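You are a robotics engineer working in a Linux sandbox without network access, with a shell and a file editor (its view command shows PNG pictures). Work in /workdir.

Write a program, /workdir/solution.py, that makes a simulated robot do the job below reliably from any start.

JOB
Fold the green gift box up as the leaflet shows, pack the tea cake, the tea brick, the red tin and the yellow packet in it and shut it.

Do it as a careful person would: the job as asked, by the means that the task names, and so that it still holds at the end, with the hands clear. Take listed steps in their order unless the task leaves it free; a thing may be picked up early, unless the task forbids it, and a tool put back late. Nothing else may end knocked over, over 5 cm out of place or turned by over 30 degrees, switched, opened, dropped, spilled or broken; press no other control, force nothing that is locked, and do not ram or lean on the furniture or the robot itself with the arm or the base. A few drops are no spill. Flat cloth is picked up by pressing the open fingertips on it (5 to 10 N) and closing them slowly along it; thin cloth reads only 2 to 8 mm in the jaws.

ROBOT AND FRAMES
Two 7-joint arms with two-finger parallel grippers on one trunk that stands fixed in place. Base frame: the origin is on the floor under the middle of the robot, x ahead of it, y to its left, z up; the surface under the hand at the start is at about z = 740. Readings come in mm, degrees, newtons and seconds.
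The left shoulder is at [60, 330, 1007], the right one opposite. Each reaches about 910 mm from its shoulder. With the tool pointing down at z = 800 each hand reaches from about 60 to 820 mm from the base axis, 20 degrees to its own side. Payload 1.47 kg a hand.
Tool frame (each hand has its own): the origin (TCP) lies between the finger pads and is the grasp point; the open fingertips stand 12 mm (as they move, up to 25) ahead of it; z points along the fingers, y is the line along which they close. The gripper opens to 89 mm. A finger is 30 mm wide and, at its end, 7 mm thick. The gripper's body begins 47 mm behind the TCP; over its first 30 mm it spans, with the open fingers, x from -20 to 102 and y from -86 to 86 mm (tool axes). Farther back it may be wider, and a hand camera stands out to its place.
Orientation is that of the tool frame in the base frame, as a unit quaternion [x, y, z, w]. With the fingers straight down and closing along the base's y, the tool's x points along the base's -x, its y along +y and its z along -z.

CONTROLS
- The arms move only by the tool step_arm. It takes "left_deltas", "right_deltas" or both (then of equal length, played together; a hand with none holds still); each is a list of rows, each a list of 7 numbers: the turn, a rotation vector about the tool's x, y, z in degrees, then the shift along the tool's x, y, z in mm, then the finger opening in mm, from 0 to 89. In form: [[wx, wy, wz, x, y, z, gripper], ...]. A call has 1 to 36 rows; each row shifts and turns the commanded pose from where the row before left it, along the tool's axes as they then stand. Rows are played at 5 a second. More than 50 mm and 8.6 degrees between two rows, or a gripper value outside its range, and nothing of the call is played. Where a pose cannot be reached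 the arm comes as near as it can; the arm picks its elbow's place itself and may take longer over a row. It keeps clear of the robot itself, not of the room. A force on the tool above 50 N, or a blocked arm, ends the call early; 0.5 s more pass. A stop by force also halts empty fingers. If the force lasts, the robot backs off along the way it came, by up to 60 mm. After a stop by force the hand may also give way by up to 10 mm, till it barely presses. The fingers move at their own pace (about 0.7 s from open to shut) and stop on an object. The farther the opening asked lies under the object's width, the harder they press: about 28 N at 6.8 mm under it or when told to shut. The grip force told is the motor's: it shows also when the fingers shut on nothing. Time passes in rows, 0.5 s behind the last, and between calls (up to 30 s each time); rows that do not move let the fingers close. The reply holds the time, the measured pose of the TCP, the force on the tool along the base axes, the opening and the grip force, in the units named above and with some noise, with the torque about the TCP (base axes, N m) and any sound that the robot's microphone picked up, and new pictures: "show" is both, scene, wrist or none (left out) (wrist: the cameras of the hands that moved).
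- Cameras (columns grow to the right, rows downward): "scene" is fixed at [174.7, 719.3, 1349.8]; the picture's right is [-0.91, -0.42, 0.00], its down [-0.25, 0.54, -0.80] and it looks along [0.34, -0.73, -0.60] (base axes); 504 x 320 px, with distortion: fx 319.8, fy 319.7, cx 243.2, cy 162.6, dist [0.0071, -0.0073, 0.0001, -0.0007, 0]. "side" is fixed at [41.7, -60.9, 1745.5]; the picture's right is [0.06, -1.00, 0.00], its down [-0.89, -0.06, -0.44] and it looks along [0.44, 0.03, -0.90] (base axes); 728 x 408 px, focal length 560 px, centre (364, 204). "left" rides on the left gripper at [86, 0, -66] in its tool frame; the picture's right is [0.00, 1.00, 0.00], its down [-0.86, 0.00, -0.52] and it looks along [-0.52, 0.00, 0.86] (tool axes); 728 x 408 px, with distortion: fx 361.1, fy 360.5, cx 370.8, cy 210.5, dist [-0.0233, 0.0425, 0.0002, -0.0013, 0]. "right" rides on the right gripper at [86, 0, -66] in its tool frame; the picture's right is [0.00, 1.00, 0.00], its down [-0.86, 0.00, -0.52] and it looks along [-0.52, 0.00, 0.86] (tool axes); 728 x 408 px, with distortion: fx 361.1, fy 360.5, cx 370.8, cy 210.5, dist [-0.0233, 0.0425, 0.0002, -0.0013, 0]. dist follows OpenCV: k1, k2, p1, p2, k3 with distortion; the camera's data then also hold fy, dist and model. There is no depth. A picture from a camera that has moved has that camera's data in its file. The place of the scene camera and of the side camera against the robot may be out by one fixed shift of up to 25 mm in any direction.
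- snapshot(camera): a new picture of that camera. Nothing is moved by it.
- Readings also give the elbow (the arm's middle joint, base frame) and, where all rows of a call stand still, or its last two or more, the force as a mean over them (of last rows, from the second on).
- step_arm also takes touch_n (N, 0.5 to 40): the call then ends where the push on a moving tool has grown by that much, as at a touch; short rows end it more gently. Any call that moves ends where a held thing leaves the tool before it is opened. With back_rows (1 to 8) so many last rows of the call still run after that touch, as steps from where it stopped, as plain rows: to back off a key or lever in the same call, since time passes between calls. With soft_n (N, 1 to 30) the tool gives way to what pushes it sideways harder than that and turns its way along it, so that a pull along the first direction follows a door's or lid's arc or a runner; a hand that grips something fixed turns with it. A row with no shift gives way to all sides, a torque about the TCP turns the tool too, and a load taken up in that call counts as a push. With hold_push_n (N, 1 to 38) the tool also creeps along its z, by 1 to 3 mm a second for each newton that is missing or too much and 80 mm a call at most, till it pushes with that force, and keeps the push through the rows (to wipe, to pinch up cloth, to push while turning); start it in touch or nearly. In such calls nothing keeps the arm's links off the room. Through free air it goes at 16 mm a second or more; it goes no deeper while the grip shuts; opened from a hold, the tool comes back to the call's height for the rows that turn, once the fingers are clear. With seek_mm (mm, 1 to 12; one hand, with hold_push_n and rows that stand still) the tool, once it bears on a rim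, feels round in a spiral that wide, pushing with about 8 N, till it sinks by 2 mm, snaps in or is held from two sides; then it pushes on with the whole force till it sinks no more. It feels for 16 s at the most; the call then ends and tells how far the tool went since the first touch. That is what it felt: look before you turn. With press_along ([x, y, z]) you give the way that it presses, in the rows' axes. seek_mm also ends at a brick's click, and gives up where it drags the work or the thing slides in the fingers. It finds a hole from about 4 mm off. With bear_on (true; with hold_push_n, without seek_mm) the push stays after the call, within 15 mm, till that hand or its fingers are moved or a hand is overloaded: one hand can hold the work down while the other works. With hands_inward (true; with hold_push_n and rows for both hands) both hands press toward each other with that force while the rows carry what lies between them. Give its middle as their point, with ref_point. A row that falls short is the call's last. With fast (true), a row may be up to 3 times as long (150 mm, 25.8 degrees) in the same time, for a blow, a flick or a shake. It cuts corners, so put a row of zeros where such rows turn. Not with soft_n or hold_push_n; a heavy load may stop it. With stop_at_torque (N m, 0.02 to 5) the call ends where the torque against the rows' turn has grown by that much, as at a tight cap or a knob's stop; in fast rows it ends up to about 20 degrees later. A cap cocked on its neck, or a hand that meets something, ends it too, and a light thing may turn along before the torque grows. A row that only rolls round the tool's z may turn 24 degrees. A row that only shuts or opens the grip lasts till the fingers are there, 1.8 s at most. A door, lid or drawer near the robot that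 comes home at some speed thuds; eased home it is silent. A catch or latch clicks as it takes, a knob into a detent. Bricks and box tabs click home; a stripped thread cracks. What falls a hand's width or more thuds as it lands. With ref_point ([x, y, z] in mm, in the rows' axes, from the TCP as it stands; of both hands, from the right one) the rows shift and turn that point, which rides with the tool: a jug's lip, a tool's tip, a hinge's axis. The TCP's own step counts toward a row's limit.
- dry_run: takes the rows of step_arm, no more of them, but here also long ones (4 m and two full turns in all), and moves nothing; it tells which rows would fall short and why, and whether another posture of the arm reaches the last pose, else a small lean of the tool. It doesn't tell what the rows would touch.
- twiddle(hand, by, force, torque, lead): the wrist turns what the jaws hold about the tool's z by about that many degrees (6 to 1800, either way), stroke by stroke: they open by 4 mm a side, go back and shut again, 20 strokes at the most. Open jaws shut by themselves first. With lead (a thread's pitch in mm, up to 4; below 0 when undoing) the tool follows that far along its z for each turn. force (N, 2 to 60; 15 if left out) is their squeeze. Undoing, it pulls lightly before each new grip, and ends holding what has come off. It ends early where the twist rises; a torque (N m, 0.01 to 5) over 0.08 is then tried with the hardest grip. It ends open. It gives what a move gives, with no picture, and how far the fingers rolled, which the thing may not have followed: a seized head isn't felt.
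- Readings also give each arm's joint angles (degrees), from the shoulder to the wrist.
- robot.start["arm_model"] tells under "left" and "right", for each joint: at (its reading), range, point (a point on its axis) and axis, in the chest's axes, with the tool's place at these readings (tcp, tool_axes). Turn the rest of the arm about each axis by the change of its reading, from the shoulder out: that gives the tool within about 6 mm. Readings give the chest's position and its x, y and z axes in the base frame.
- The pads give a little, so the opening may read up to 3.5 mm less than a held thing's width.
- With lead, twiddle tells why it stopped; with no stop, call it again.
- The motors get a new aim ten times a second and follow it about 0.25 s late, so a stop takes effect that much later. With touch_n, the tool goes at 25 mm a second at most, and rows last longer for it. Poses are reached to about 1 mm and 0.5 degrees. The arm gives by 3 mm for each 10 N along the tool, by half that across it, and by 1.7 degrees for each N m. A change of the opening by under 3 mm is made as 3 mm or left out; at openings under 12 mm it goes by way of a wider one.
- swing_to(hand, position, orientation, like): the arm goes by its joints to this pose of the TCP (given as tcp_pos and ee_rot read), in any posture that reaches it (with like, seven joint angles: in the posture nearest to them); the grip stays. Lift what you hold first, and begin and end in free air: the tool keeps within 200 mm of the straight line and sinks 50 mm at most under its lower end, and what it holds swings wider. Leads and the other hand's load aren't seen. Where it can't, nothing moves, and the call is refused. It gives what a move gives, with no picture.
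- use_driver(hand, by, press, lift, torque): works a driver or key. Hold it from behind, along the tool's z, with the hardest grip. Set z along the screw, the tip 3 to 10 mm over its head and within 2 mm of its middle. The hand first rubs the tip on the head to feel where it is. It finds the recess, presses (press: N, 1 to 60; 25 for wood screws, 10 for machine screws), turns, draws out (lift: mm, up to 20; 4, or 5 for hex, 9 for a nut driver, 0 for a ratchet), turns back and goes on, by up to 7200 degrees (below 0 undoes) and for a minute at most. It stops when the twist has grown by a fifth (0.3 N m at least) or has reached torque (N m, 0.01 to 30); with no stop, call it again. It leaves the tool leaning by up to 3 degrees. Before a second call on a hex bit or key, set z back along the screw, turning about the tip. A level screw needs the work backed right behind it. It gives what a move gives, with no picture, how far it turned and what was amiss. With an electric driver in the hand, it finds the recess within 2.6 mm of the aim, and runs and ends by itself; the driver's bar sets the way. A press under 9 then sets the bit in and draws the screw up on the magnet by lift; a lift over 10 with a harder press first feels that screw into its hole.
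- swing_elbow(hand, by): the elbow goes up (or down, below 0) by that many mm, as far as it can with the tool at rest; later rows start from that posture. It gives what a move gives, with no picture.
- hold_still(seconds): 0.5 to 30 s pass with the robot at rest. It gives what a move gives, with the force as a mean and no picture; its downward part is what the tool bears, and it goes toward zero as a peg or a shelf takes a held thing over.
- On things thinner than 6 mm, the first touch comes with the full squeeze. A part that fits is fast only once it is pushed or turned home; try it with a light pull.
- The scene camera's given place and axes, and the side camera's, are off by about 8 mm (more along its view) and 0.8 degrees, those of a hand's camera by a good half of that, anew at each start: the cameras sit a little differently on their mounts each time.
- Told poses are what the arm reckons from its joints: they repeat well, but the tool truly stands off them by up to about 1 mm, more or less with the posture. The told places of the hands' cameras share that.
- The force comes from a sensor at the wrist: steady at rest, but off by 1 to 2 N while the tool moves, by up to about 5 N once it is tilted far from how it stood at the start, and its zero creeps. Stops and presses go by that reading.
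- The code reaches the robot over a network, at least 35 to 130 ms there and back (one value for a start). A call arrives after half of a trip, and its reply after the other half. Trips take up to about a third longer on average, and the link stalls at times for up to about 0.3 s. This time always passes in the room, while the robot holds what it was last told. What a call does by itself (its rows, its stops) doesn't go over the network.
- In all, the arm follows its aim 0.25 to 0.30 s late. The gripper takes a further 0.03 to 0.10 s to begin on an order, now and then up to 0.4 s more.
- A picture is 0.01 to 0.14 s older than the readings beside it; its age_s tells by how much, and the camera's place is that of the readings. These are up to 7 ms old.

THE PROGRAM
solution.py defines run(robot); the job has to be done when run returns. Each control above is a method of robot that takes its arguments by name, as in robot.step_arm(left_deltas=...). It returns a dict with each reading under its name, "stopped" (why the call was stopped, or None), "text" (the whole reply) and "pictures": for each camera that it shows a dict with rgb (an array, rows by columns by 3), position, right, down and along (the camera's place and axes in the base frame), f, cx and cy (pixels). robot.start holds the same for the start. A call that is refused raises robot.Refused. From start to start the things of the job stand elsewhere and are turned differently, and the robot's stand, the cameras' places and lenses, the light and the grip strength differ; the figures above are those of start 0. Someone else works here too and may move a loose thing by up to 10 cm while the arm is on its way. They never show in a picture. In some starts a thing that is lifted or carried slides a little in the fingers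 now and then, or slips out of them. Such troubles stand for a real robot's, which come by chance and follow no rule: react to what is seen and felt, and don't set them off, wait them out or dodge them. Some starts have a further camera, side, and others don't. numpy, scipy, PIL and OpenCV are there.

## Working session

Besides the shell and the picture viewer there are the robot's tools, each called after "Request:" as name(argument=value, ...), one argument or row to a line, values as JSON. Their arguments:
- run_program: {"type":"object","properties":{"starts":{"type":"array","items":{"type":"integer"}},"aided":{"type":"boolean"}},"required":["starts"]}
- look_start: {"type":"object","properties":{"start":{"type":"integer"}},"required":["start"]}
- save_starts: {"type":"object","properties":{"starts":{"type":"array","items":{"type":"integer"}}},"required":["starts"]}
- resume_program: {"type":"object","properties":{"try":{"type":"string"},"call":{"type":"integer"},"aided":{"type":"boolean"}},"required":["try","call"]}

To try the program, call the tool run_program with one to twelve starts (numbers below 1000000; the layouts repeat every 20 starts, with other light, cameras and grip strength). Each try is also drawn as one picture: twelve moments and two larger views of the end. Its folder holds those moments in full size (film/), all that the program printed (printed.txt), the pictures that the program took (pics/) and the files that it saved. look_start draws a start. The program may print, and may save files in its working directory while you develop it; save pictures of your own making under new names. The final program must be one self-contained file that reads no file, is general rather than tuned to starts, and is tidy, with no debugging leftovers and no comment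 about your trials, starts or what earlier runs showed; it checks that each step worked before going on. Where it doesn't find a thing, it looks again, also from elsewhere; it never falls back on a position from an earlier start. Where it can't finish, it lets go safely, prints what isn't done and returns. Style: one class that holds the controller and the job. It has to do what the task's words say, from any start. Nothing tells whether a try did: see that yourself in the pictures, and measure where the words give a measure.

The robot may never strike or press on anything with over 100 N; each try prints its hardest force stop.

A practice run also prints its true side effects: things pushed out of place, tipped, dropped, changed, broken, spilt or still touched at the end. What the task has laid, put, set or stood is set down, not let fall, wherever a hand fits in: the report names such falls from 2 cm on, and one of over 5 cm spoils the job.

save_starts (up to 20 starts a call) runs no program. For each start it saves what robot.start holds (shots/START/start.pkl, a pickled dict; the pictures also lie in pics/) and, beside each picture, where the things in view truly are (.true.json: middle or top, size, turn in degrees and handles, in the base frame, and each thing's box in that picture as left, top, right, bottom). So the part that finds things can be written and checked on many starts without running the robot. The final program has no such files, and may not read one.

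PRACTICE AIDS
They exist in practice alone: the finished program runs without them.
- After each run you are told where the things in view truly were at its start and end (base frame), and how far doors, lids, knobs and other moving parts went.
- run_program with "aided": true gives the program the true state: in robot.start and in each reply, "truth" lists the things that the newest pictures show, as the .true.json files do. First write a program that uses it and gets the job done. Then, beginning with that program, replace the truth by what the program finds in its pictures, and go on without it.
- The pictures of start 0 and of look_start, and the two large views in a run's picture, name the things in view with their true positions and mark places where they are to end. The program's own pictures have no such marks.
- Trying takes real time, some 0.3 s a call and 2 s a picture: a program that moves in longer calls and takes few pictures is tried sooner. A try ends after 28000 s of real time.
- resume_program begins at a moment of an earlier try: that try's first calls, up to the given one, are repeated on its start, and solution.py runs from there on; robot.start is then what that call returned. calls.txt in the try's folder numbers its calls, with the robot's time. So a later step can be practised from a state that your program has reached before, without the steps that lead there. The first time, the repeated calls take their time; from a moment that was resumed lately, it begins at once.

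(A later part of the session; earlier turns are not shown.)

View /workdir/w/sides.png

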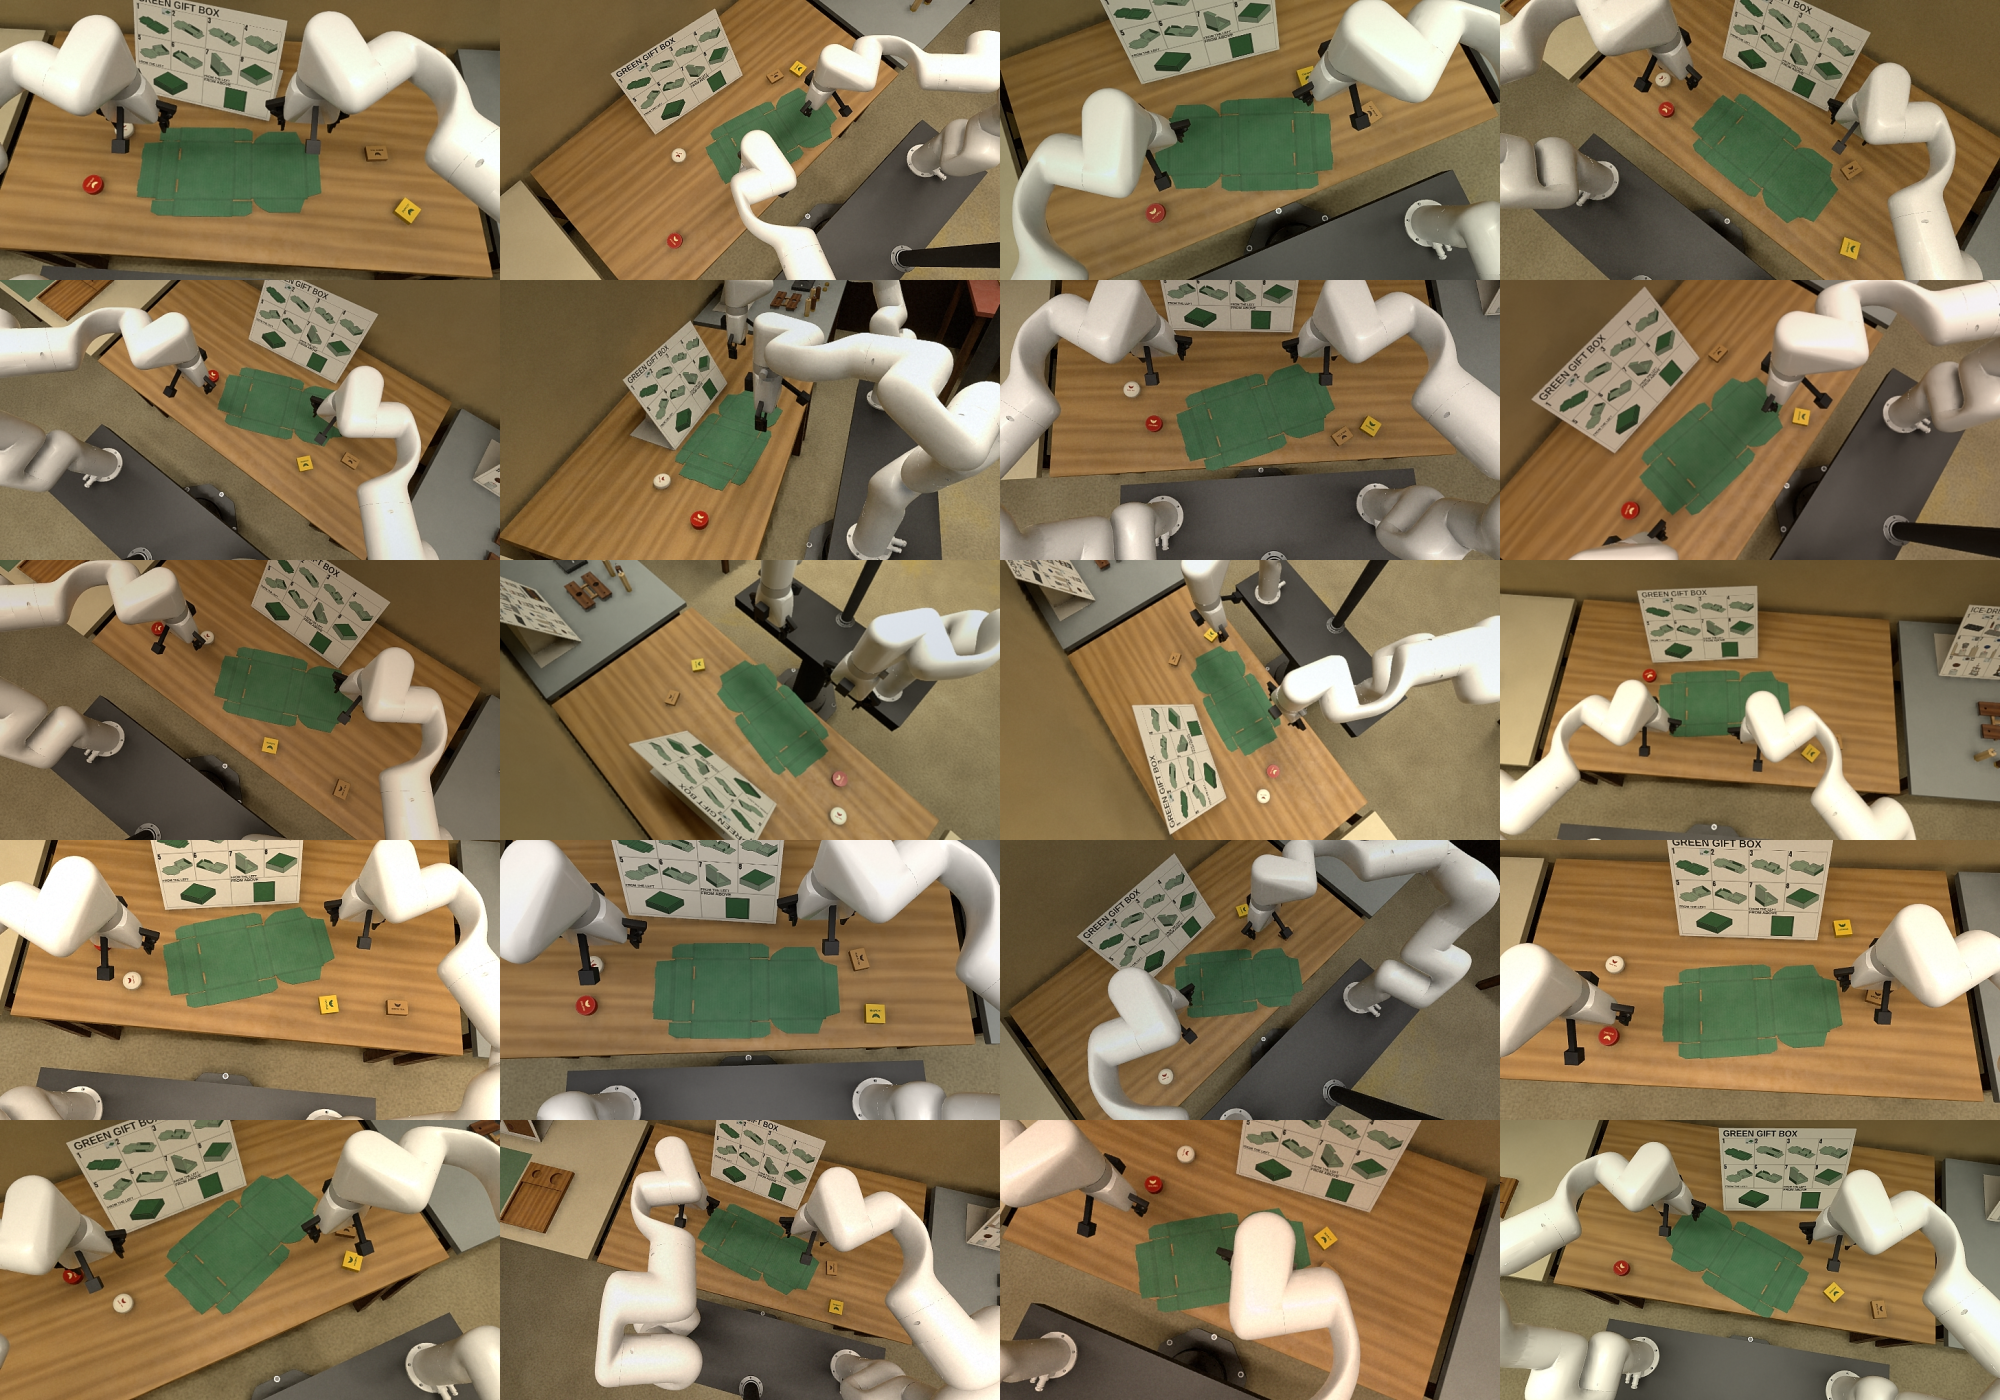

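```bash
cd /workdir; cat > w/lib0.py <<'E'
import numpy as np, cv2, pickle, json
from scipy.spatial.transform import Rotation as Rot
np.set_printoptions(precision=1,suppress=True,linewidth=200)
def unit(v):
    v=np.asarray(v,float); return v/np.linalg.norm(v)
def frame(z,x):
    z=unit(z); x=np.asarray(x,float); x=unit(x-z*(x@z)); return np.c_[x,np.cross(z,x),z]
CAMP=np.array([86,0,-66.]); CAMR=np.c_[[0,1,0],[-.856,0,-.517],[-.517,0,.856]]
class B:
    def __init__(s,robot):
        s.r=robot; s.last=robot.start; s.cmd={}; s.g={}; s.n=0
        for h in('left','right'):
            s.cmd[h]=s.meas(h); s.g[h]=float(np.clip(s.last[h+'_gripper_width'],0,89))
    def meas(s,h):
        return np.array(s.last[h+'_tcp_pos'],float),Rot.from_quat(s.last[h+'_ee_rot']).as_matrix()
    def rows(s,h,way,v=45,w=8):
        p,R=s.cmd[h]; out=[]
        for q,Q,g in way:
            q=np.asarray(q,float); rv=Rot.from_matrix(R.T@Q).as_rotvec()
            n=max(1,int(np.ceil(max(np.linalg.norm(q-p)/v,np.degrees(np.linalg.norm(rv))/w))))
            d=(q-p)/n
            for i in range(n):
                out.append([*np.degrees(rv/n),*(R.T@d),g]); R=R@Rot.from_rotvec(rv/n).as_matrix()
            p=q
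        return out,(p,R)
    def go(s,h,p=None,R=None,g=None,v=45,w=8,**k):
        p=s.cmd[h][0] if p is None else p; R=s.cmd[h][1] if R is None else R; g=s.g[h] if g is None else g
        rows,end=s.rows(h,[(p,R,g)],v,w)
        for i in range(0,len(rows),36):
            s.last=s.r.step_arm(**{h+'_deltas':rows[i:i+36]},**k)
            if s.last['stopped']: break
        s.g[h]=g; s.cmd[h]=end
        m=s.meas(h)
        print(h,'->',np.array(p),'at',m[0],'rot err %.1f'%np.degrees(Rot.from_matrix(m[1].T@R).magnitude()),s.last[h+'_ft_force'],s.last['stopped'])
        if s.last['stopped'] or np.linalg.norm(m[0]-p)>5: s.cmd[h]=m
    def snap(s,c,name):
        o=s.r.snapshot(camera=c); p=o['pictures'][c]
        pickle.dump(p,open(f'{name}.pkl','wb')); return o
E
cat > w/e1.py <<'E'
def run(robot):
    b=B(robot)
    print({k:v for k,v in robot.start.items() if k=='truth'})
    def look(h,c,t,name):
        a=unit(np.array(t)-c); r=unit(np.cross([0,0,1],a)) if abs(a[2])<.99 else np.array([0,1,0.]); d=np.cross(a,r)
        R=np.c_[r,d,a]@CAMR.T; p=np.array(c)-R@CAMP
        b.go(h,p,R); o=b.snap(h,name); return o
    b.go('right',[400,-350,1050])
    o=look('left',[430,60,1020],[670,60,900],'leaf0')
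    print(o['text'],o.keys())
    look('left',[510,160,980],[670,160,920],'leaf1')
    look('left',[510,0,980],[670,0,920],'leaf2')
    look('left',[490,160,930],[670,160,860],'leaf3')
    look('left',[490,0,930],[670,0,860],'leaf4')
    look('left',[400,200,950],[440,200,740],'bl0')
    look('left',[400,60,950],[440,60,740],'bl1')
    look('left',[400,-100,950],[440,-100,740],'bl2')
E
cat w/lib0.py w/e1.py > solution.py
```

```text
(no output)
```

Request:
run_program(
  starts=[0],
  aided=true,
)

```text
start 0: the program ran to its end; ended at 15 s after 17 calls; force stops 0; side effects: none; picture: runs/002_start0/film.png
truly, at the start (base frame, mm): green gift box middle [443.0, 84.0, 741.0], turned -177.0 degrees; tea cake middle [552.0, 333.0, 750.0], turned -88.0 degrees; green gift box inside top [444.0, 83.0, 743.0], turned -177.0 degrees; tea brick middle [517.0, -395.0, 749.0], turned 95.0 degrees; red tin middle [378.0, 382.0, 750.0], turned 154.0 degrees; yellow packet middle [354.0, -461.0, 750.0], turned 141.0 degrees; green gift box front wall middle [438.0, 189.0, 741.0], turned to -0.0 degrees (shut 90.0, open 0.0); green gift box wall top middle [437.0, 216.0, 741.0], turned to -0.0 degrees (shut 90.0, open 0.0); green gift box inner wall middle [436.0, 243.0, 741.0], turned to 0.0 degrees (shut 90.0, open 0.0); green gift box right front ear middle [328.0, 186.0, 741.0], turned to -0.0 degrees (shut 90.0, open 0.0); green gift box lid middle [453.0, -121.0, 741.0], turned to 0.0 degrees (shut 90.0, open 0.0); green gift box lid flap middle [458.0, -216.0, 741.0], turned to 0.0 degrees (shut 90.0, open 0.0); green gift box left front ear middle [548.0, 197.0, 741.0], turned to -0.0 degrees (shut 90.0, open 0.0); green gift box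 right lid wing middle [354.0, -129.0, 741.0], turned to 0.0 degrees (shut 90.0, open 0.0); green gift box right side middle [333.0, 79.0, 741.0], turned to 0.0 degrees (shut 90.0, open 0.0); green gift box left lid wing middle [554.0, -119.0, 741.0], turned to 0.0 degrees (shut 90.0, open 0.0)
truly, at the end (base frame, mm): green gift box middle [443.0, 84.0, 741.0], turned -177.0 degrees; tea cake middle [552.0, 333.0, 750.0], turned -88.0 degrees; green gift box inside top [444.0, 83.0, 743.0], turned -177.0 degrees; tea brick middle [517.0, -395.0, 749.0], turned 95.0 degrees; red tin middle [378.0, 382.0, 750.0], turned 154.0 degrees; yellow packet middle [354.0, -461.0, 750.0], turned 141.0 degrees; green gift box lid middle [453.0, -121.0, 741.0], turned to 0.0 degrees (shut 90.0, open 0.0); green gift box back wall middle [449.0, -21.0, 741.0], turned to -0.0 degrees (shut 90.0, open 0.0); green gift box left lid wing middle [554.0, -119.0, 741.0], turned to 0.0 degrees (shut 90.0, open 0.0); green gift box right lid wing middle [354.0, -129.0, 741.0], turned to 0.0 degrees (shut 90.0, open 0.0); green gift box lid flap middle [458.0, -216.0, 741.0], turned to 0.0 degrees (shut 90.0, open 0.0); green gift box left back ear middle [558.0, -15.0, 741.0], turned to 0.0 degrees (shut 90.0, open 0.0); green gift box right back ear middle [339.0, -26.0, 741.0], turned to 0.0 degrees (shut 90.0, open 0.0); green gift box left side middle [554.0, 90.0, 741.0], turned to 0.0 degrees (shut 90.0, open 0.0); green gift box right side middle [333.0, 79.0, 741.0], turned to 0.0 degrees (shut 90.0, open 0.0); green gift box front wall middle [438.0, 189.0, 741.0], turned to -0.0 degrees (shut 90.0, open 0.0)
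truly, parts that move: green gift box front wall turns from 90 (shut) to 0 (open) degrees: -0 at the start, -0 to -0 on the way, -0 at the end; green gift box wall top turns from 90 (shut) to 0 (open) degrees: -0 at the start, -0 to -0 on the way, -0 at the end; green gift box inner wall turns from 90 (shut) to 0 (open) degrees: 0 at the start, 0 to 0 on the way, 0 at the end; green gift box right front ear turns from 90 (shut) to 0 (open) degrees: -0 at the start, -0 to -0 on the way, -0 at the end; green gift box lid turns from 90 (shut) to 0 (open) degrees: 0 at the start, 0 to 0 on the way, 0 at the end; green gift box lid flap turns from 90 (shut) to 0 (open) degrees: 0 at the start, 0 to 0 on the way, 0 at the end; green gift box left front ear turns from 90 (shut) to 0 (open) degrees: -0 at the start, -0 to -0 on the way, -0 at the end; green gift box right lid wing turns from 90 (shut) to 0 (open) degrees: 0 at the start, 0 to 0 on the way, 0 at the end
': [[435.0, 258.0, 741.0]], 'moves': 'turns', 'axis': [1.0, 0.05, 0.0], 'pivot': [437.0, 220.0, 741.0], 'now': 0.0, 'shut_open': [90.0, 0.0]}, {'name': 'green gift box right front ear', 'centre': [328.0, 186.0, 741.0], 'handles': [[332.0, 209.0, 741.0]], 'moves': 'turns', 'axis': [1.0, 0.05, 0.0], 'pivot': [329.0, 157.0, 741.0], 'now': -0.0, 'shut_open': [90.0, 0.0]}, {'name': 'green gift box lid', 'centre': [453.0, -121.0, 741.0], 'moves': 'turns', 'axis': [-1.0, -0.05, 0.0], 'pivot': [450.0, -44.0, 741.0], 'now': 0.0, 'shut_open': [90.0, 0.0]}, {'name': 'green gift box lid flap', 'centre': [458.0, -216.0, 741.0], 'handles': [[459.0, -228.0, 741.0]], 'moves': 'turns', 'axis': [-1.0, -0.05, 0.0], 'pivot': [457.0, -197.0, 741.0], 'now': 0.0, 'shut_open': [90.0, 0.0]}, {'name': 'green gift box left front ear', 'centre':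 [548.0, 197.0, 741.0], 'handles': [[538.0, 219.0, 741.0]], 'moves': 'turns', 'axis': [1.0, 0.05, 0.0], 'pivot': [550.0, 168.0, 741.0], 'now': -0.0, 'shut_open': [90.0, 0.0]}, {'name': 'green gift box right lid wing', 'centre': [354.0, -129.0, 741.0], 'handles': [[341.0, -140.0, 741.0]], 'moves': 'turns', 'axis': [-0.05, 1.0, 0.0], 'pivot': [372.0, -125.0, 741.0], 'now': 0.0, 'shut_open': [90.0, 0.0]}, {'name': 'green gift box right side', 'centre': [333.0, 79.0, 741.0], 'moves': 'turns', 'axis': [-0.05, 1.0, 0.0], 'pivot': [357.0, 80.0, 741.0], 'now': 0.0, 'shut_open': [90.0, 0.0]}, {'name': 'green gift box left lid wing', 'centre': [554.0, -119.0, 741.0], 'handles': [[567.0, -129.0, 741.0]], 'moves': 'turns', 'axis': [0.05, -1.0, 0.0], 'pivot': [535.0, -117.0, 741.0], 'now': 0.0, 'shut_open': [90.0, 0.0]}]}
right -> [ 400 -350 1050] at [ 399.2 -350.6 1049.7] rot err 0.3 [-0.3, 0.0, -0.2] None
left -> [ 538.    60.  1010.2] at [ 538.4   59.3 1010.6] rot err 0.2 [-0.1, -0.9, -0.3] None
taken dict_keys(['stopped', 'text', 'taken', 'truth', 'pictures'])
left -> [618.4 160.  981.5] at [618.5 159.6 982.2] rot err 0.2 [0.0, -1.2, -0.8] None
left -> [618.4   0.  981.5] at [619.2   0.8 981.6] rot err 0.3 [0.6, -0.2, -0.6] None
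left -> [598.4 160.  930.2] at [598.1 159.7 930.3] rot err 0.6 [0.3, -0.9, -0.3] None
left -> [598.4   0.  930.2] at [599.3  -0.  930.3] rot err 0.2 [0.3, -0.2, -0.3] None
left -> [457.7 200.  858.2] at [457.9 199.4 858.8] rot err 0.3 [0.2, 0.0, 0.5] None
left -> [457.7  60.  858.2] at [458.2  59.7 857.7] rot err 0.1 [0.0, 0.2, 0.5] None
left -> [ 457.7 -100.   858.2] at [ 458.6 -100.4  858.3] rot err 0.2 [0.4, -0.1, 0.6] None
```

```bash
cd /workdir; ls -R runs/002_start0 | head -60; cat runs/002_start0/calls.txt | cut -c1-200
```

```text
runs/002_start0:
bl0.pkl
bl1.pkl
bl2.pkl
calls.txt
film
film.png
leaf0.pkl
leaf1.pkl
leaf2.pkl
leaf3.pkl
leaf4.pkl
pics
printed.txt
solution.py

runs/002_start0/film:
00_0s.png
01_0s.png
02_6s.png
03_6s.png
04_6s.png
05_6s.png
06_12s.png
07_12s.png
08_12s.png
09_12s.png
10_15s.png
11_15s.png

runs/002_start0/pics:
000_left.json
000_left.png
000_right.json
000_right.png
000_scene.json
000_scene.png
000_side.json
000_side.png
003_left.json
003_left.png
005_left.json
005_left.png
008_left.json
008_left.png
010_left.json
010_left.png
012_left.json
012_left.png
015_left.json
015_left.png
017_left.json
017_left.png
019_left.json
019_left.png
1 1.7 s step_arm
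2 3.3 s step_arm
3 3.4 s snapshot
4 4.7 s step_arm
5 4.8 s snapshot
6 6.2 s step_arm
7 6.3 s snapshot
8 7.8 s step_arm
9 7.8 s snapshot
10 9.3 s step_arm
11 9.4 s snapshot
12 11.8 s step_arm
13 11.9 s snapshot
14 13.3 s step_arm
15 13.4 s snapshot
16 14.9 s step_arm
17 14.9 s snapshot
```

```bash
cd /workdir; python3 - <<'E'
import cv2,numpy as np,pickle
L=[pickle.load(open(f'runs/002_start0/leaf{i}.pkl','rb'))['rgb'][::-1,::-1,::-1] for i in range(5)]
cv2.imwrite('w/a.png',cv2.resize(L[0],None,fx=2.5,fy=2.5,interpolation=cv2.INTER_CUBIC))
cv2.imwrite('w/b.png',cv2.resize(np.vstack([np.hstack(L[1:3]),np.hstack(L[3:5])]),None,fx=1.35,fy=1.35,interpolation=cv2.INTER_CUBIC))
L=[pickle.load(open(f'runs/002_start0/bl{i}.pkl','rb'))['rgb'][::-1,::-1,::-1] for i in range(3)]
cv2.imwrite('w/c.png',np.vstack(L))
E
```

```text
(no output)
```

View /workdir/w/b.png

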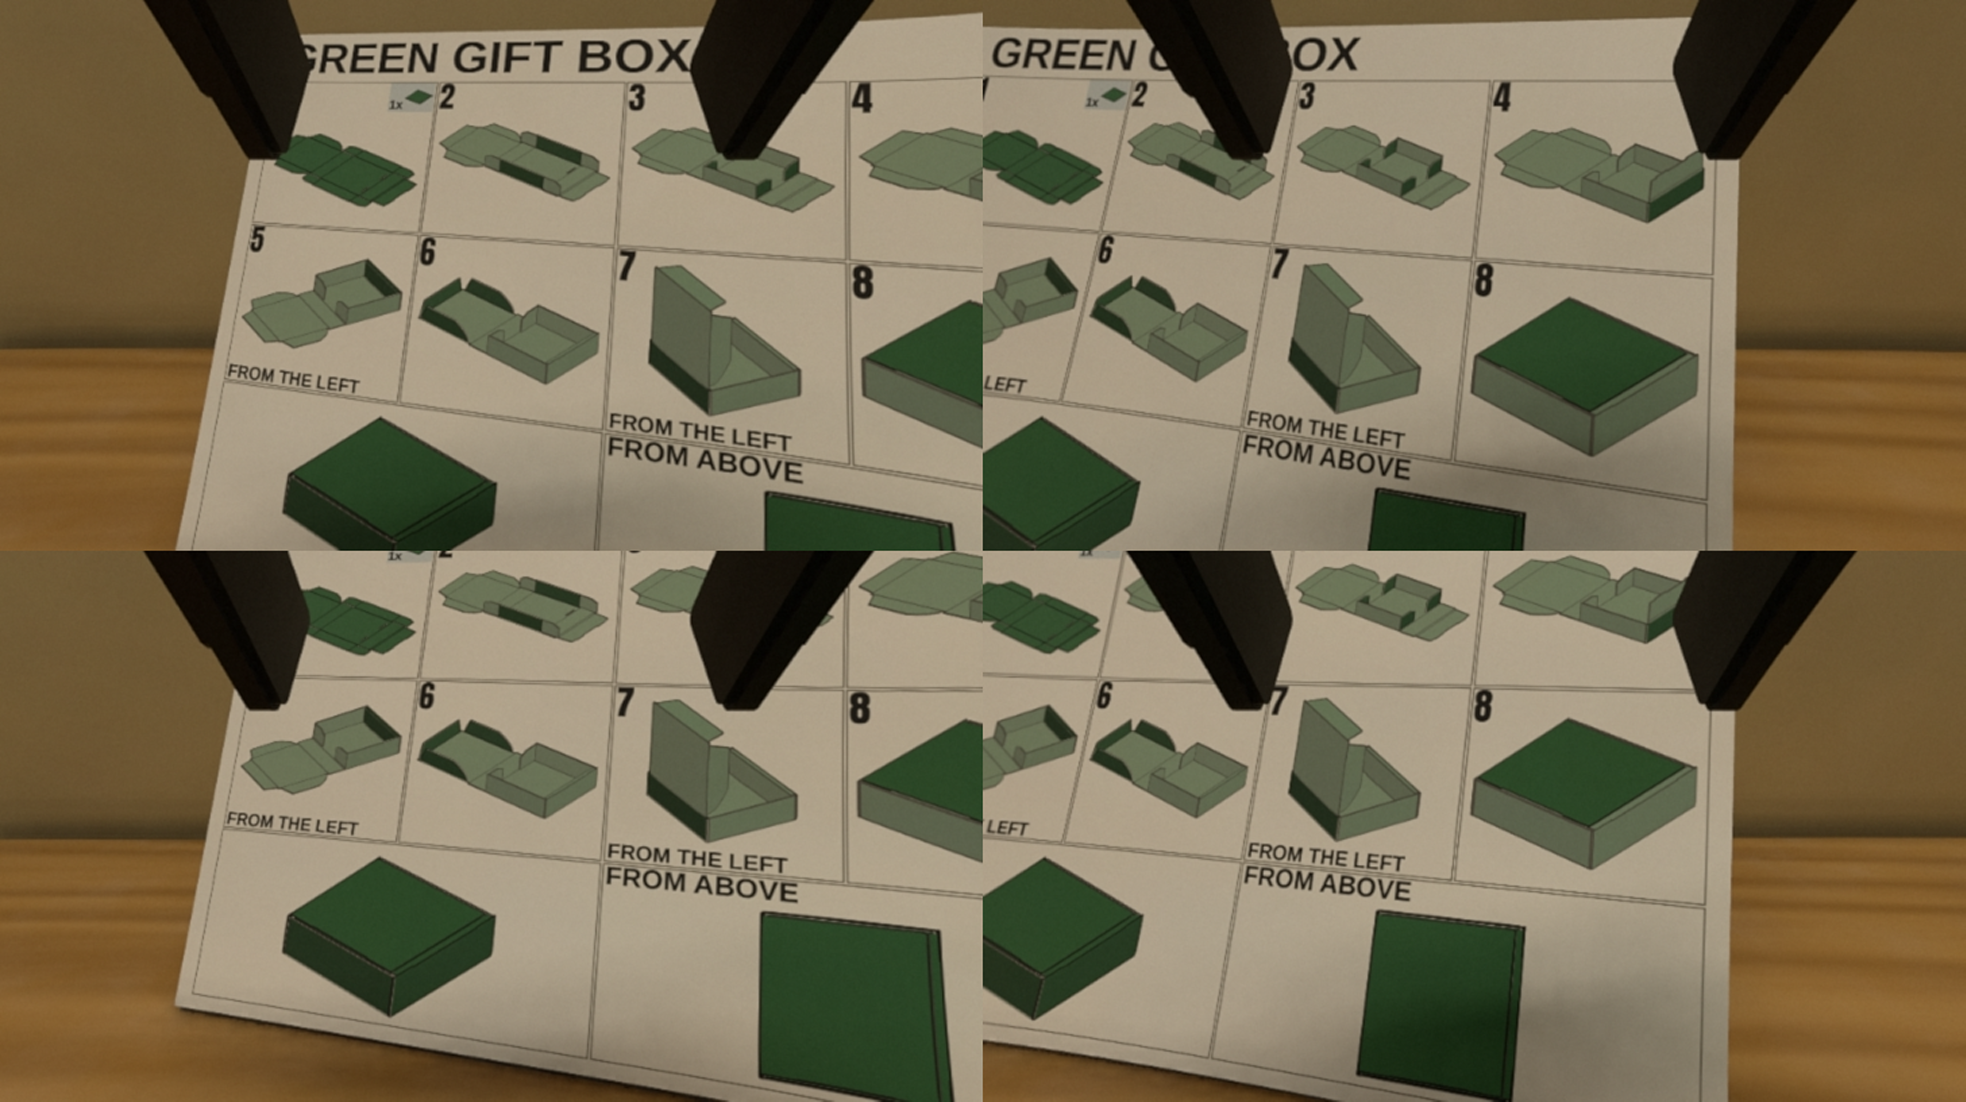

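View /workdir/w/c.png

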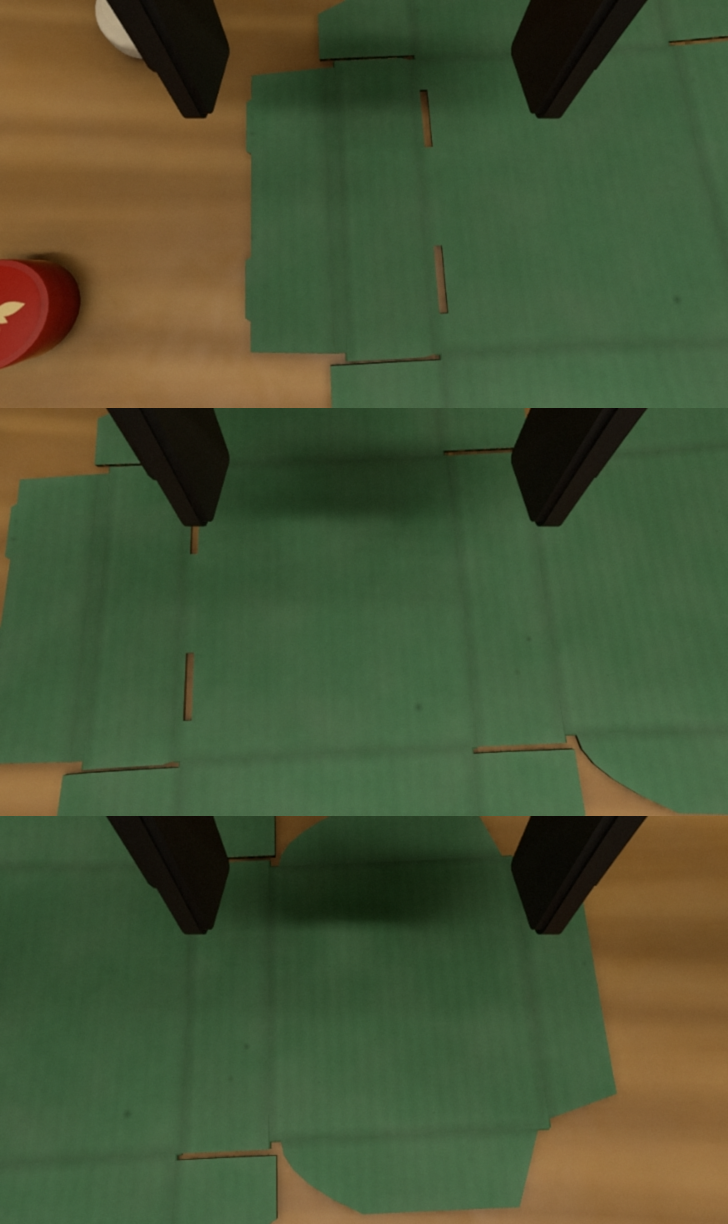

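```bash
cd /workdir; cat > w/vis.py <<'E'
import cv2,numpy as np,pickle,json
def project(p,P):
    P=np.asarray(P,float); d=P-p['position']
    x=d@p['right']; y=d@p['down']; z=d@p['along']
    zz=np.maximum(z,1e-3)
    x=x/zz; y=y/zz
    if 'dist' in p:
        k1,k2,p1,p2,k3=p['dist']; r=np.minimum(x*x+y*y,4); s=1+k1*r+k2*r*r+k3*r**3
        x,y=x*s+2*p1*x*y+p2*(r+2*x*x),y*s+p1*(r+2*y*y)+2*p2*x*y
    return np.stack([p['cx']+p['f']*x,p['cy']+p.get('fy',p['f'])*y],-1)
def load(path):
    p=json.load(open(path.replace('.png','.json')))
    for k in('position','right','down','along'): p[k]=np.array(p[k])
    p['rgb']=cv2.imread(path)[:,:,::-1].copy(); return p
def rect(p,c,yaw,xr,yr,s,z=743):
    a=np.radians(yaw); ex=np.array([np.cos(a),np.sin(a),0]); ey=np.array([-np.sin(a),np.cos(a),0])
    X,Y=np.meshgrid(np.arange(xr[0],xr[1],1/s),np.arange(yr[0],yr[1],1/s),indexing='ij')
    P=np.array([c[0],c[1],z])+X[...,None]*ex+Y[...,None]*ey
    uv=project(p,P).astype(np.float32)
    return cv2.remap(p['rgb'],uv[...,0],uv[...,1],cv2.INTER_CUBIC)
E
python3 - <<'E'
import sys; sys.path.insert(0,'w')
from vis import *
out=[]
for i,yr in enumerate([(-200,0),(-100,150),(100,340)]):
    p=pickle.load(open(f'runs/002_start0/bl{i}.pkl','rb'))
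    im=rect(p,[443.3,84],-177,(-150,150),yr,4)[:,:,::-1].copy()
    for x in range(-140,150,20):
        cv2.line(im,(0,(x+150)*4),(12,(x+150)*4),(255,255,255),1); cv2.putText(im,str(x),(14,(x+150)*4+4),0,.4,(255,255,255))
    for y in range(-200,340,20):
        u=(y-yr[0])*4; cv2.line(im,(u,0),(u,12),(255,255,255),1); cv2.putText(im,str(y),(u-10,26),0,.4,(255,255,255))
    out.append(im)
cv2.imwrite('w/a.png',np.hstack([out[0],out[2]]))
cv2.imwrite('w/b.png',out[1])
E
```

```text
(no output)
```

View /workdir/w/a.png

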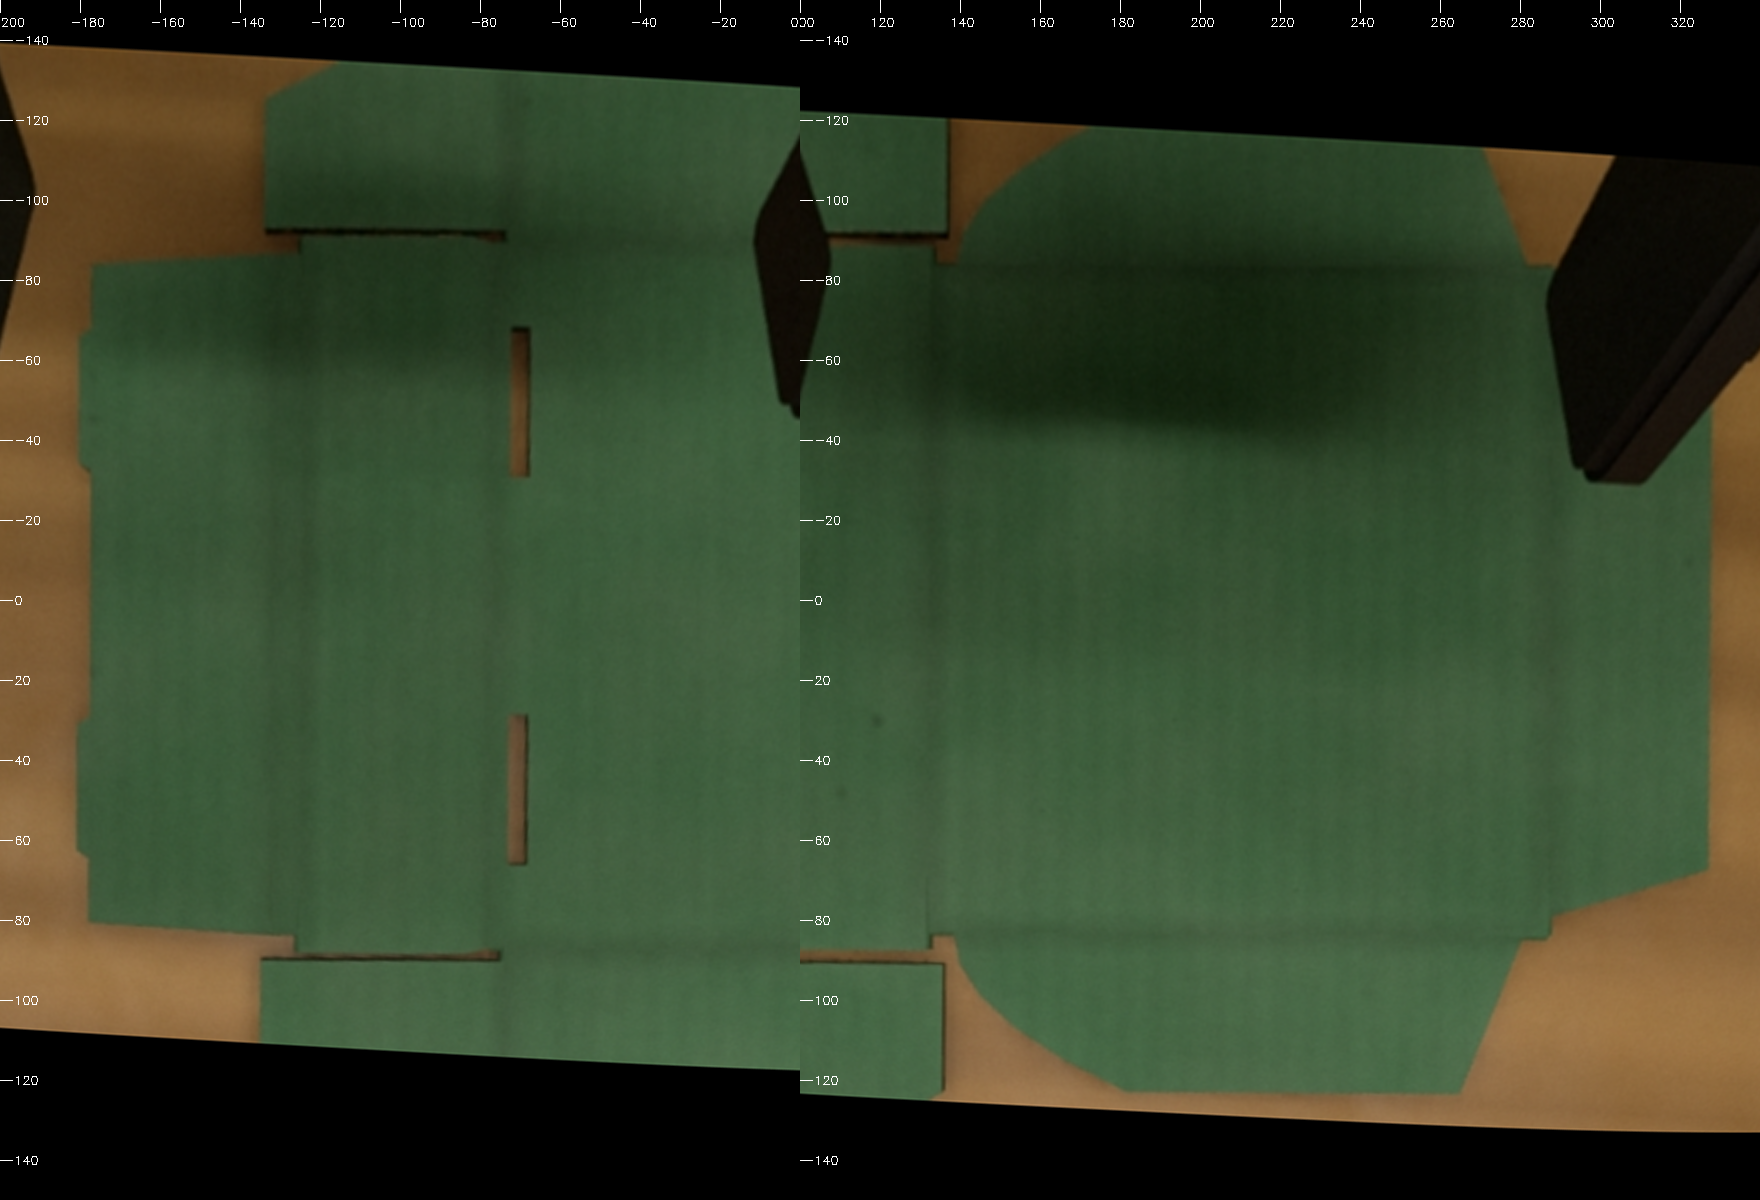

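```bash
cd /workdir; python3 -c "import mujoco; print(mujoco.__version__)"; python3 -c "import numba"; which gcc g++ cc; cat > w/e2.py <<'E'
def run(robot):
    b=B(robot)
    def look(h,c,t,name,up=[0,0,1]):
        a=unit(np.array(t)-c); r=unit(np.cross(up,a)); d=np.cross(a,r)
        R=np.c_[r,d,a]@CAMR.T; p=np.array(c)-R@CAMP
        b.go(h,p,R); o=b.snap(h,name); return o
    D=frame([0,0,-1],[-1,0,0])
    b.go('right',[400,-60,900],D,g=0)
    look('left',[400,170,900],[400,-60,900],'g0')
    st={}
    st['g0']=b.meas('right')
    b.go('right',R=frame([0,0,-1],[0,-1,0])); b.snap('left','g1'); st['g1']=b.meas('right')
    for g in(20,45,89):
        b.go('right',g=g); b.go('right'); b.go('right'); b.snap('left',f'g1_{g}'); st[f'g1_{g}']=b.meas('right'); print(b.last['right_gripper_width'])
    pickle.dump(st,open('st.pkl','wb'))
    b.go('left',[400,250,1000],D)
    for g in(89,70,50,30,15,0):
        b.go('right',[400,-300,790],D,g=g); b.go('right');b.go('right')
        b.go('right',[400,-300,740],v=2,touch_n=3)
        o=robot.hold_still(seconds=.5); print(g,o['right_gripper_width'],o['right_tcp_pos'],o['right_ft_force'])
    print(b.last['text'])
E
cat w/lib0.py w/e2.py > solution.py
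```

```text
3.10.0Traceback (most recent call last):
  File "<string>", line 1, in <module>
    import numba
ModuleNotFoundError: No module named 'numba'
which: no gcc in (/usr/local/sbin:/usr/local/bin:/usr/sbin:/usr/bin:/sbin:/bin)
which: no g++ in (/usr/local/sbin:/usr/local/bin:/usr/sbin:/usr/bin:/sbin:/bin)
which: no cc in (/usr/local/sbin:/usr/local/bin:/usr/sbin:/usr/bin:/sbin:/bin)
```

Request:
run_program(
  starts=[0],
)

```text
start 0: the program ran to its end; ended at 72 s after 48 calls; force stops 0; side effects: none; picture: runs/003_start0/film.png
truly, at the start (base frame, mm): green gift box middle [443.0, 84.0, 741.0], turned -177.0 degrees; tea cake middle [552.0, 333.0, 750.0], turned -88.0 degrees; green gift box inside top [444.0, 83.0, 743.0], turned -177.0 degrees; tea brick middle [517.0, -395.0, 749.0], turned 95.0 degrees; red tin middle [378.0, 382.0, 750.0], turned 154.0 degrees; yellow packet middle [354.0, -461.0, 750.0], turned 141.0 degrees; green gift box front wall middle [438.0, 189.0, 741.0], turned to -0.0 degrees (shut 90.0, open 0.0); green gift box wall top middle [437.0, 216.0, 741.0], turned to -0.0 degrees (shut 90.0, open 0.0); green gift box inner wall middle [436.0, 243.0, 741.0], turned to 0.0 degrees (shut 90.0, open 0.0); green gift box right front ear middle [328.0, 186.0, 741.0], turned to -0.0 degrees (shut 90.0, open 0.0); green gift box lid middle [453.0, -121.0, 741.0], turned to 0.0 degrees (shut 90.0, open 0.0); green gift box lid flap middle [458.0, -216.0, 741.0], turned to 0.0 degrees (shut 90.0, open 0.0); green gift box left front ear middle [548.0, 197.0, 741.0], turned to -0.0 degrees (shut 90.0, open 0.0); green gift box right lid wing middle [354.0, -129.0, 741.0], turned to 0.0 degrees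 (shut 90.0, open 0.0); green gift box right side middle [333.0, 79.0, 741.0], turned to 0.0 degrees (shut 90.0, open 0.0); green gift box left lid wing middle [554.0, -119.0, 741.0], turned to 0.0 degrees (shut 90.0, open 0.0)
truly, at the end (base frame, mm): green gift box middle [443.0, 84.0, 741.0], turned -177.0 degrees; tea cake middle [552.0, 333.0, 750.0], turned -88.0 degrees; green gift box inside top [444.0, 83.0, 743.0], turned -177.0 degrees; tea brick middle [517.0, -395.0, 749.0], turned 95.0 degrees; red tin middle [378.0, 382.0, 750.0], turned 154.0 degrees; yellow packet middle [354.0, -461.0, 750.0], turned 141.0 degrees; green gift box lid flap middle [458.0, -216.0, 741.0], turned to 0.0 degrees (shut 90.0, open 0.0); green gift box right lid wing middle [354.0, -129.0, 741.0], turned to 0.0 degrees (shut 90.0, open 0.0); green gift box lid middle [453.0, -121.0, 741.0], turned to 0.0 degrees (shut 90.0, open 0.0); green gift box left lid wing middle [554.0, -119.0, 741.0], turned to 0.0 degrees (shut 90.0, open 0.0); green gift box inner wall middle [436.0, 243.0, 741.0], turned to 0.0 degrees (shut 90.0, open 0.0); green gift box wall top middle [437.0, 216.0, 741.0], turned to -0.0 degrees (shut 90.0, open 0.0); green gift box front wall middle [438.0, 189.0, 741.0], turned to -0.0 degrees (shut 90.0, open 0.0); green gift box right front ear middle [328.0, 186.0, 741.0], turned to -0.0 degrees (shut 90.0, open 0.0); green gift box right back ear middle [339.0, -26.0, 741.0], turned to 0.0 degrees (shut 90.0, open 0.0); green gift box back wall middle [449.0, -21.0, 741.0], turned to -0.0 degrees (shut 90.0, open 0.0)
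truly, parts that move: green gift box front wall turns from 90 (shut) to 0 (open) degrees: -0 at the start, -0 to -0 on the way, -0 at the end; green gift box wall top turns from 90 (shut) to 0 (open) degrees: -0 at the start, -0 to -0 on the way, -0 at the end; green gift box inner wall turns from 90 (shut) to 0 (open) degrees: 0 at the start, 0 to 0 on the way, 0 at the end; green gift box right front ear turns from 90 (shut) to 0 (open) degrees: -0 at the start, -0 to -0 on the way, -0 at the end; green gift box lid turns from 90 (shut) to 0 (open) degrees: 0 at the start, 0 to 0 on the way, 0 at the end; green gift box lid flap turns from 90 (shut) to 0 (open) degrees: 0 at the start, 0 to 0 on the way, 0 at the end; green gift box left front ear turns from 90 (shut) to 0 (open) degrees: -0 at the start, -0 to -0 on the way, -0 at the end; green gift box right lid wing turns from 90 (shut) to 0 (open) degrees: 0 at the start, 0 to 0 on the way, 0 at the end
790.] at [ 399.9 -300.3  790.5] rot err 0.3 [-0.4, 0.5, -0.4] None
right -> [ 400. -300.  790.] at [ 399.9 -300.3  790.5] rot err 0.3 [-0.4, 0.6, -0.5] None
right -> [ 400 -300  740] at [ 400.1 -300.   765.1] rot err 0.3 [-0.1, 0.1, 0.2] stopped in row 15 (right hand): the force on the tool changed by as much as was asked; the commanded pose now lies on the row's line, as far along as the tool got
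30 29.6 [400.1, -300.0, 765.1] [-0.2, 0.1, 0.3]
right -> [ 400 -300  790] at [ 399.4 -299.9  789.9] rot err 0.4 [0.1, -0.3, -0.1] None
right -> [ 400. -300.  790.] at [ 399.4 -299.9  789.8] rot err 0.4 [0.1, -0.2, -0.1] None
right -> [ 400. -300.  790.] at [ 399.4 -299.9  789.8] rot err 0.4 [0.1, -0.1, -0.1] None
right -> [ 400 -300  740] at [ 399.9 -299.8  765. ] rot err 0.4 [-0.1, 0.1, 0.2] stopped in row 14 (right hand): the force on the tool changed by as much as was asked; the commanded pose now lies on the row's line, as far along as the tool got
15 14.4 [399.9, -299.8, 765.1] [0.0, 0.2, 0.0]
right -> [ 400 -300  790] at [ 399.8 -299.5  790.3] rot err 0.3 [0.2, -0.2, -0.4] None
right -> [ 400. -300.  790.] at [ 399.8 -299.5  790.3] rot err 0.3 [0.3, -0.1, -0.5] None
right -> [ 400. -300.  790.] at [ 399.8 -299.5  790.3] rot err 0.3 [0.2, -0.1, -0.4] None
right -> [ 400 -300  740] at [ 399.7 -300.1  764.4] rot err 0.3 [-0.4, -0.3, 0.2] stopped in row 15 (right hand): the force on the tool changed by as much as was asked; the commanded pose now lies on the row's line, as far along as the tool got
0 0.0 [399.8, -300.1, 764.4] [-0.3, -0.3, 0.0]
time_s: 70.9
left_tcp_pos: [399.3, 249.8, 998.9]
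left_ee_rot: [-0.001, 1.0, 0.002, 0.0]
left_ft_force: [0.1, 0.0, -0.3]
left_torque: [-0.01, 0.01, 0.0]
left_gripper_width: 88.8
left_finger_force: 0.0
left_joint angles: [101.1, -68.3, -55.6, 130.4, -51.0, 99.3, -118.3]
left_elbow: [152.9, 577.9, 1142.9]
right_tcp_pos: [399.7, -300.1, 764.4]
right_ee_rot: [0.002, 1.0, -0.002, -0.001]
right_ft_force: [-0.4, -0.3, 0.2]
right_torque: [0.03, -0.03, 0.0]
right_gripper_width: 0.0
right_finger_force: 22.6
right_joint angles: [91.9, -92.2, -88.8, 147.8, -90.2, 92.7, -120.2]
right_elbow: [122.0, -620.9, 997.0]
right joints allow a turn about the tool's z of: [290.0, -50.0]
chest position: [-0.1, 0.0, 1007.0]
chest axes: [[1.0, 0.0, 0.0], [0.0, 1.0, 0.0], [0.0, 0.0, 1.0]]
stopped in row 15 (right hand): the force on the tool changed by as much as was asked; the commanded pose now lies on the row's line, as far along as the tool got
```

```bash
cd /workdir; grep -E "^[0-9]+ [0-9]" runs/003_start0/printed.txt; python3 - <<'E'
import sys; sys.path.insert(0,'w')
from vis import *
from scipy.spatial.transform import Rotation as Rot
st=pickle.load(open('runs/003_start0/st.pkl','rb'))
out=[]
for n in['g0','g1','g1_45','g1_89']:
    p=pickle.load(open(f'runs/003_start0/{n}.pkl','rb')); t,R=st[n]
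    s=4
    Z,X=np.meshgrid(np.arange(-130,40,1/s),np.arange(-110,110,1/s),indexing='ij')
    P=t+X[...,None]*np.array([1,0,0])+Z[...,None]*np.array([0,0,-1])
    uv=project(p,P).astype(np.float32)
    im=cv2.remap(p['rgb'],uv[...,0],uv[...,1],cv2.INTER_CUBIC)[:,:,::-1]
    im=(255*(im/255.)**.55).astype(np.uint8).copy()
    for z in range(-120,40,10): cv2.line(im,(0,(z+130)*s),(10,(z+130)*s),(0,0,255)); cv2.putText(im,str(z),(12,(z+130)*s+4),0,.4,(0,0,255))
    for x in range(-100,110,10): cv2.line(im,((x+110)*s,670),((x+110)*s,680),(0,0,255)); cv2.putText(im,str(x),((x+110)*s-10,665),0,.35,(0,0,255))
    out.append(im)
cv2.imwrite('w/a.png',np.vstack([np.hstack(out[:2]),np.hstack(out[2:])]))
E
```

```text
89 88.4 [398.6, -300.6, 752.6] [-0.2, 0.3, 0.2]
70 69.6 [399.5, -299.6, 758.9] [-0.4, 0.6, 0.2]
50 49.6 [400.3, -300.1, 762.8] [-0.1, 0.1, 0.1]
30 29.6 [400.1, -300.0, 765.1] [-0.2, 0.1, 0.3]
15 14.4 [399.9, -299.8, 765.1] [0.0, 0.2, 0.0]
0 0.0 [399.8, -300.1, 764.4] [-0.3, -0.3, 0.0]
```

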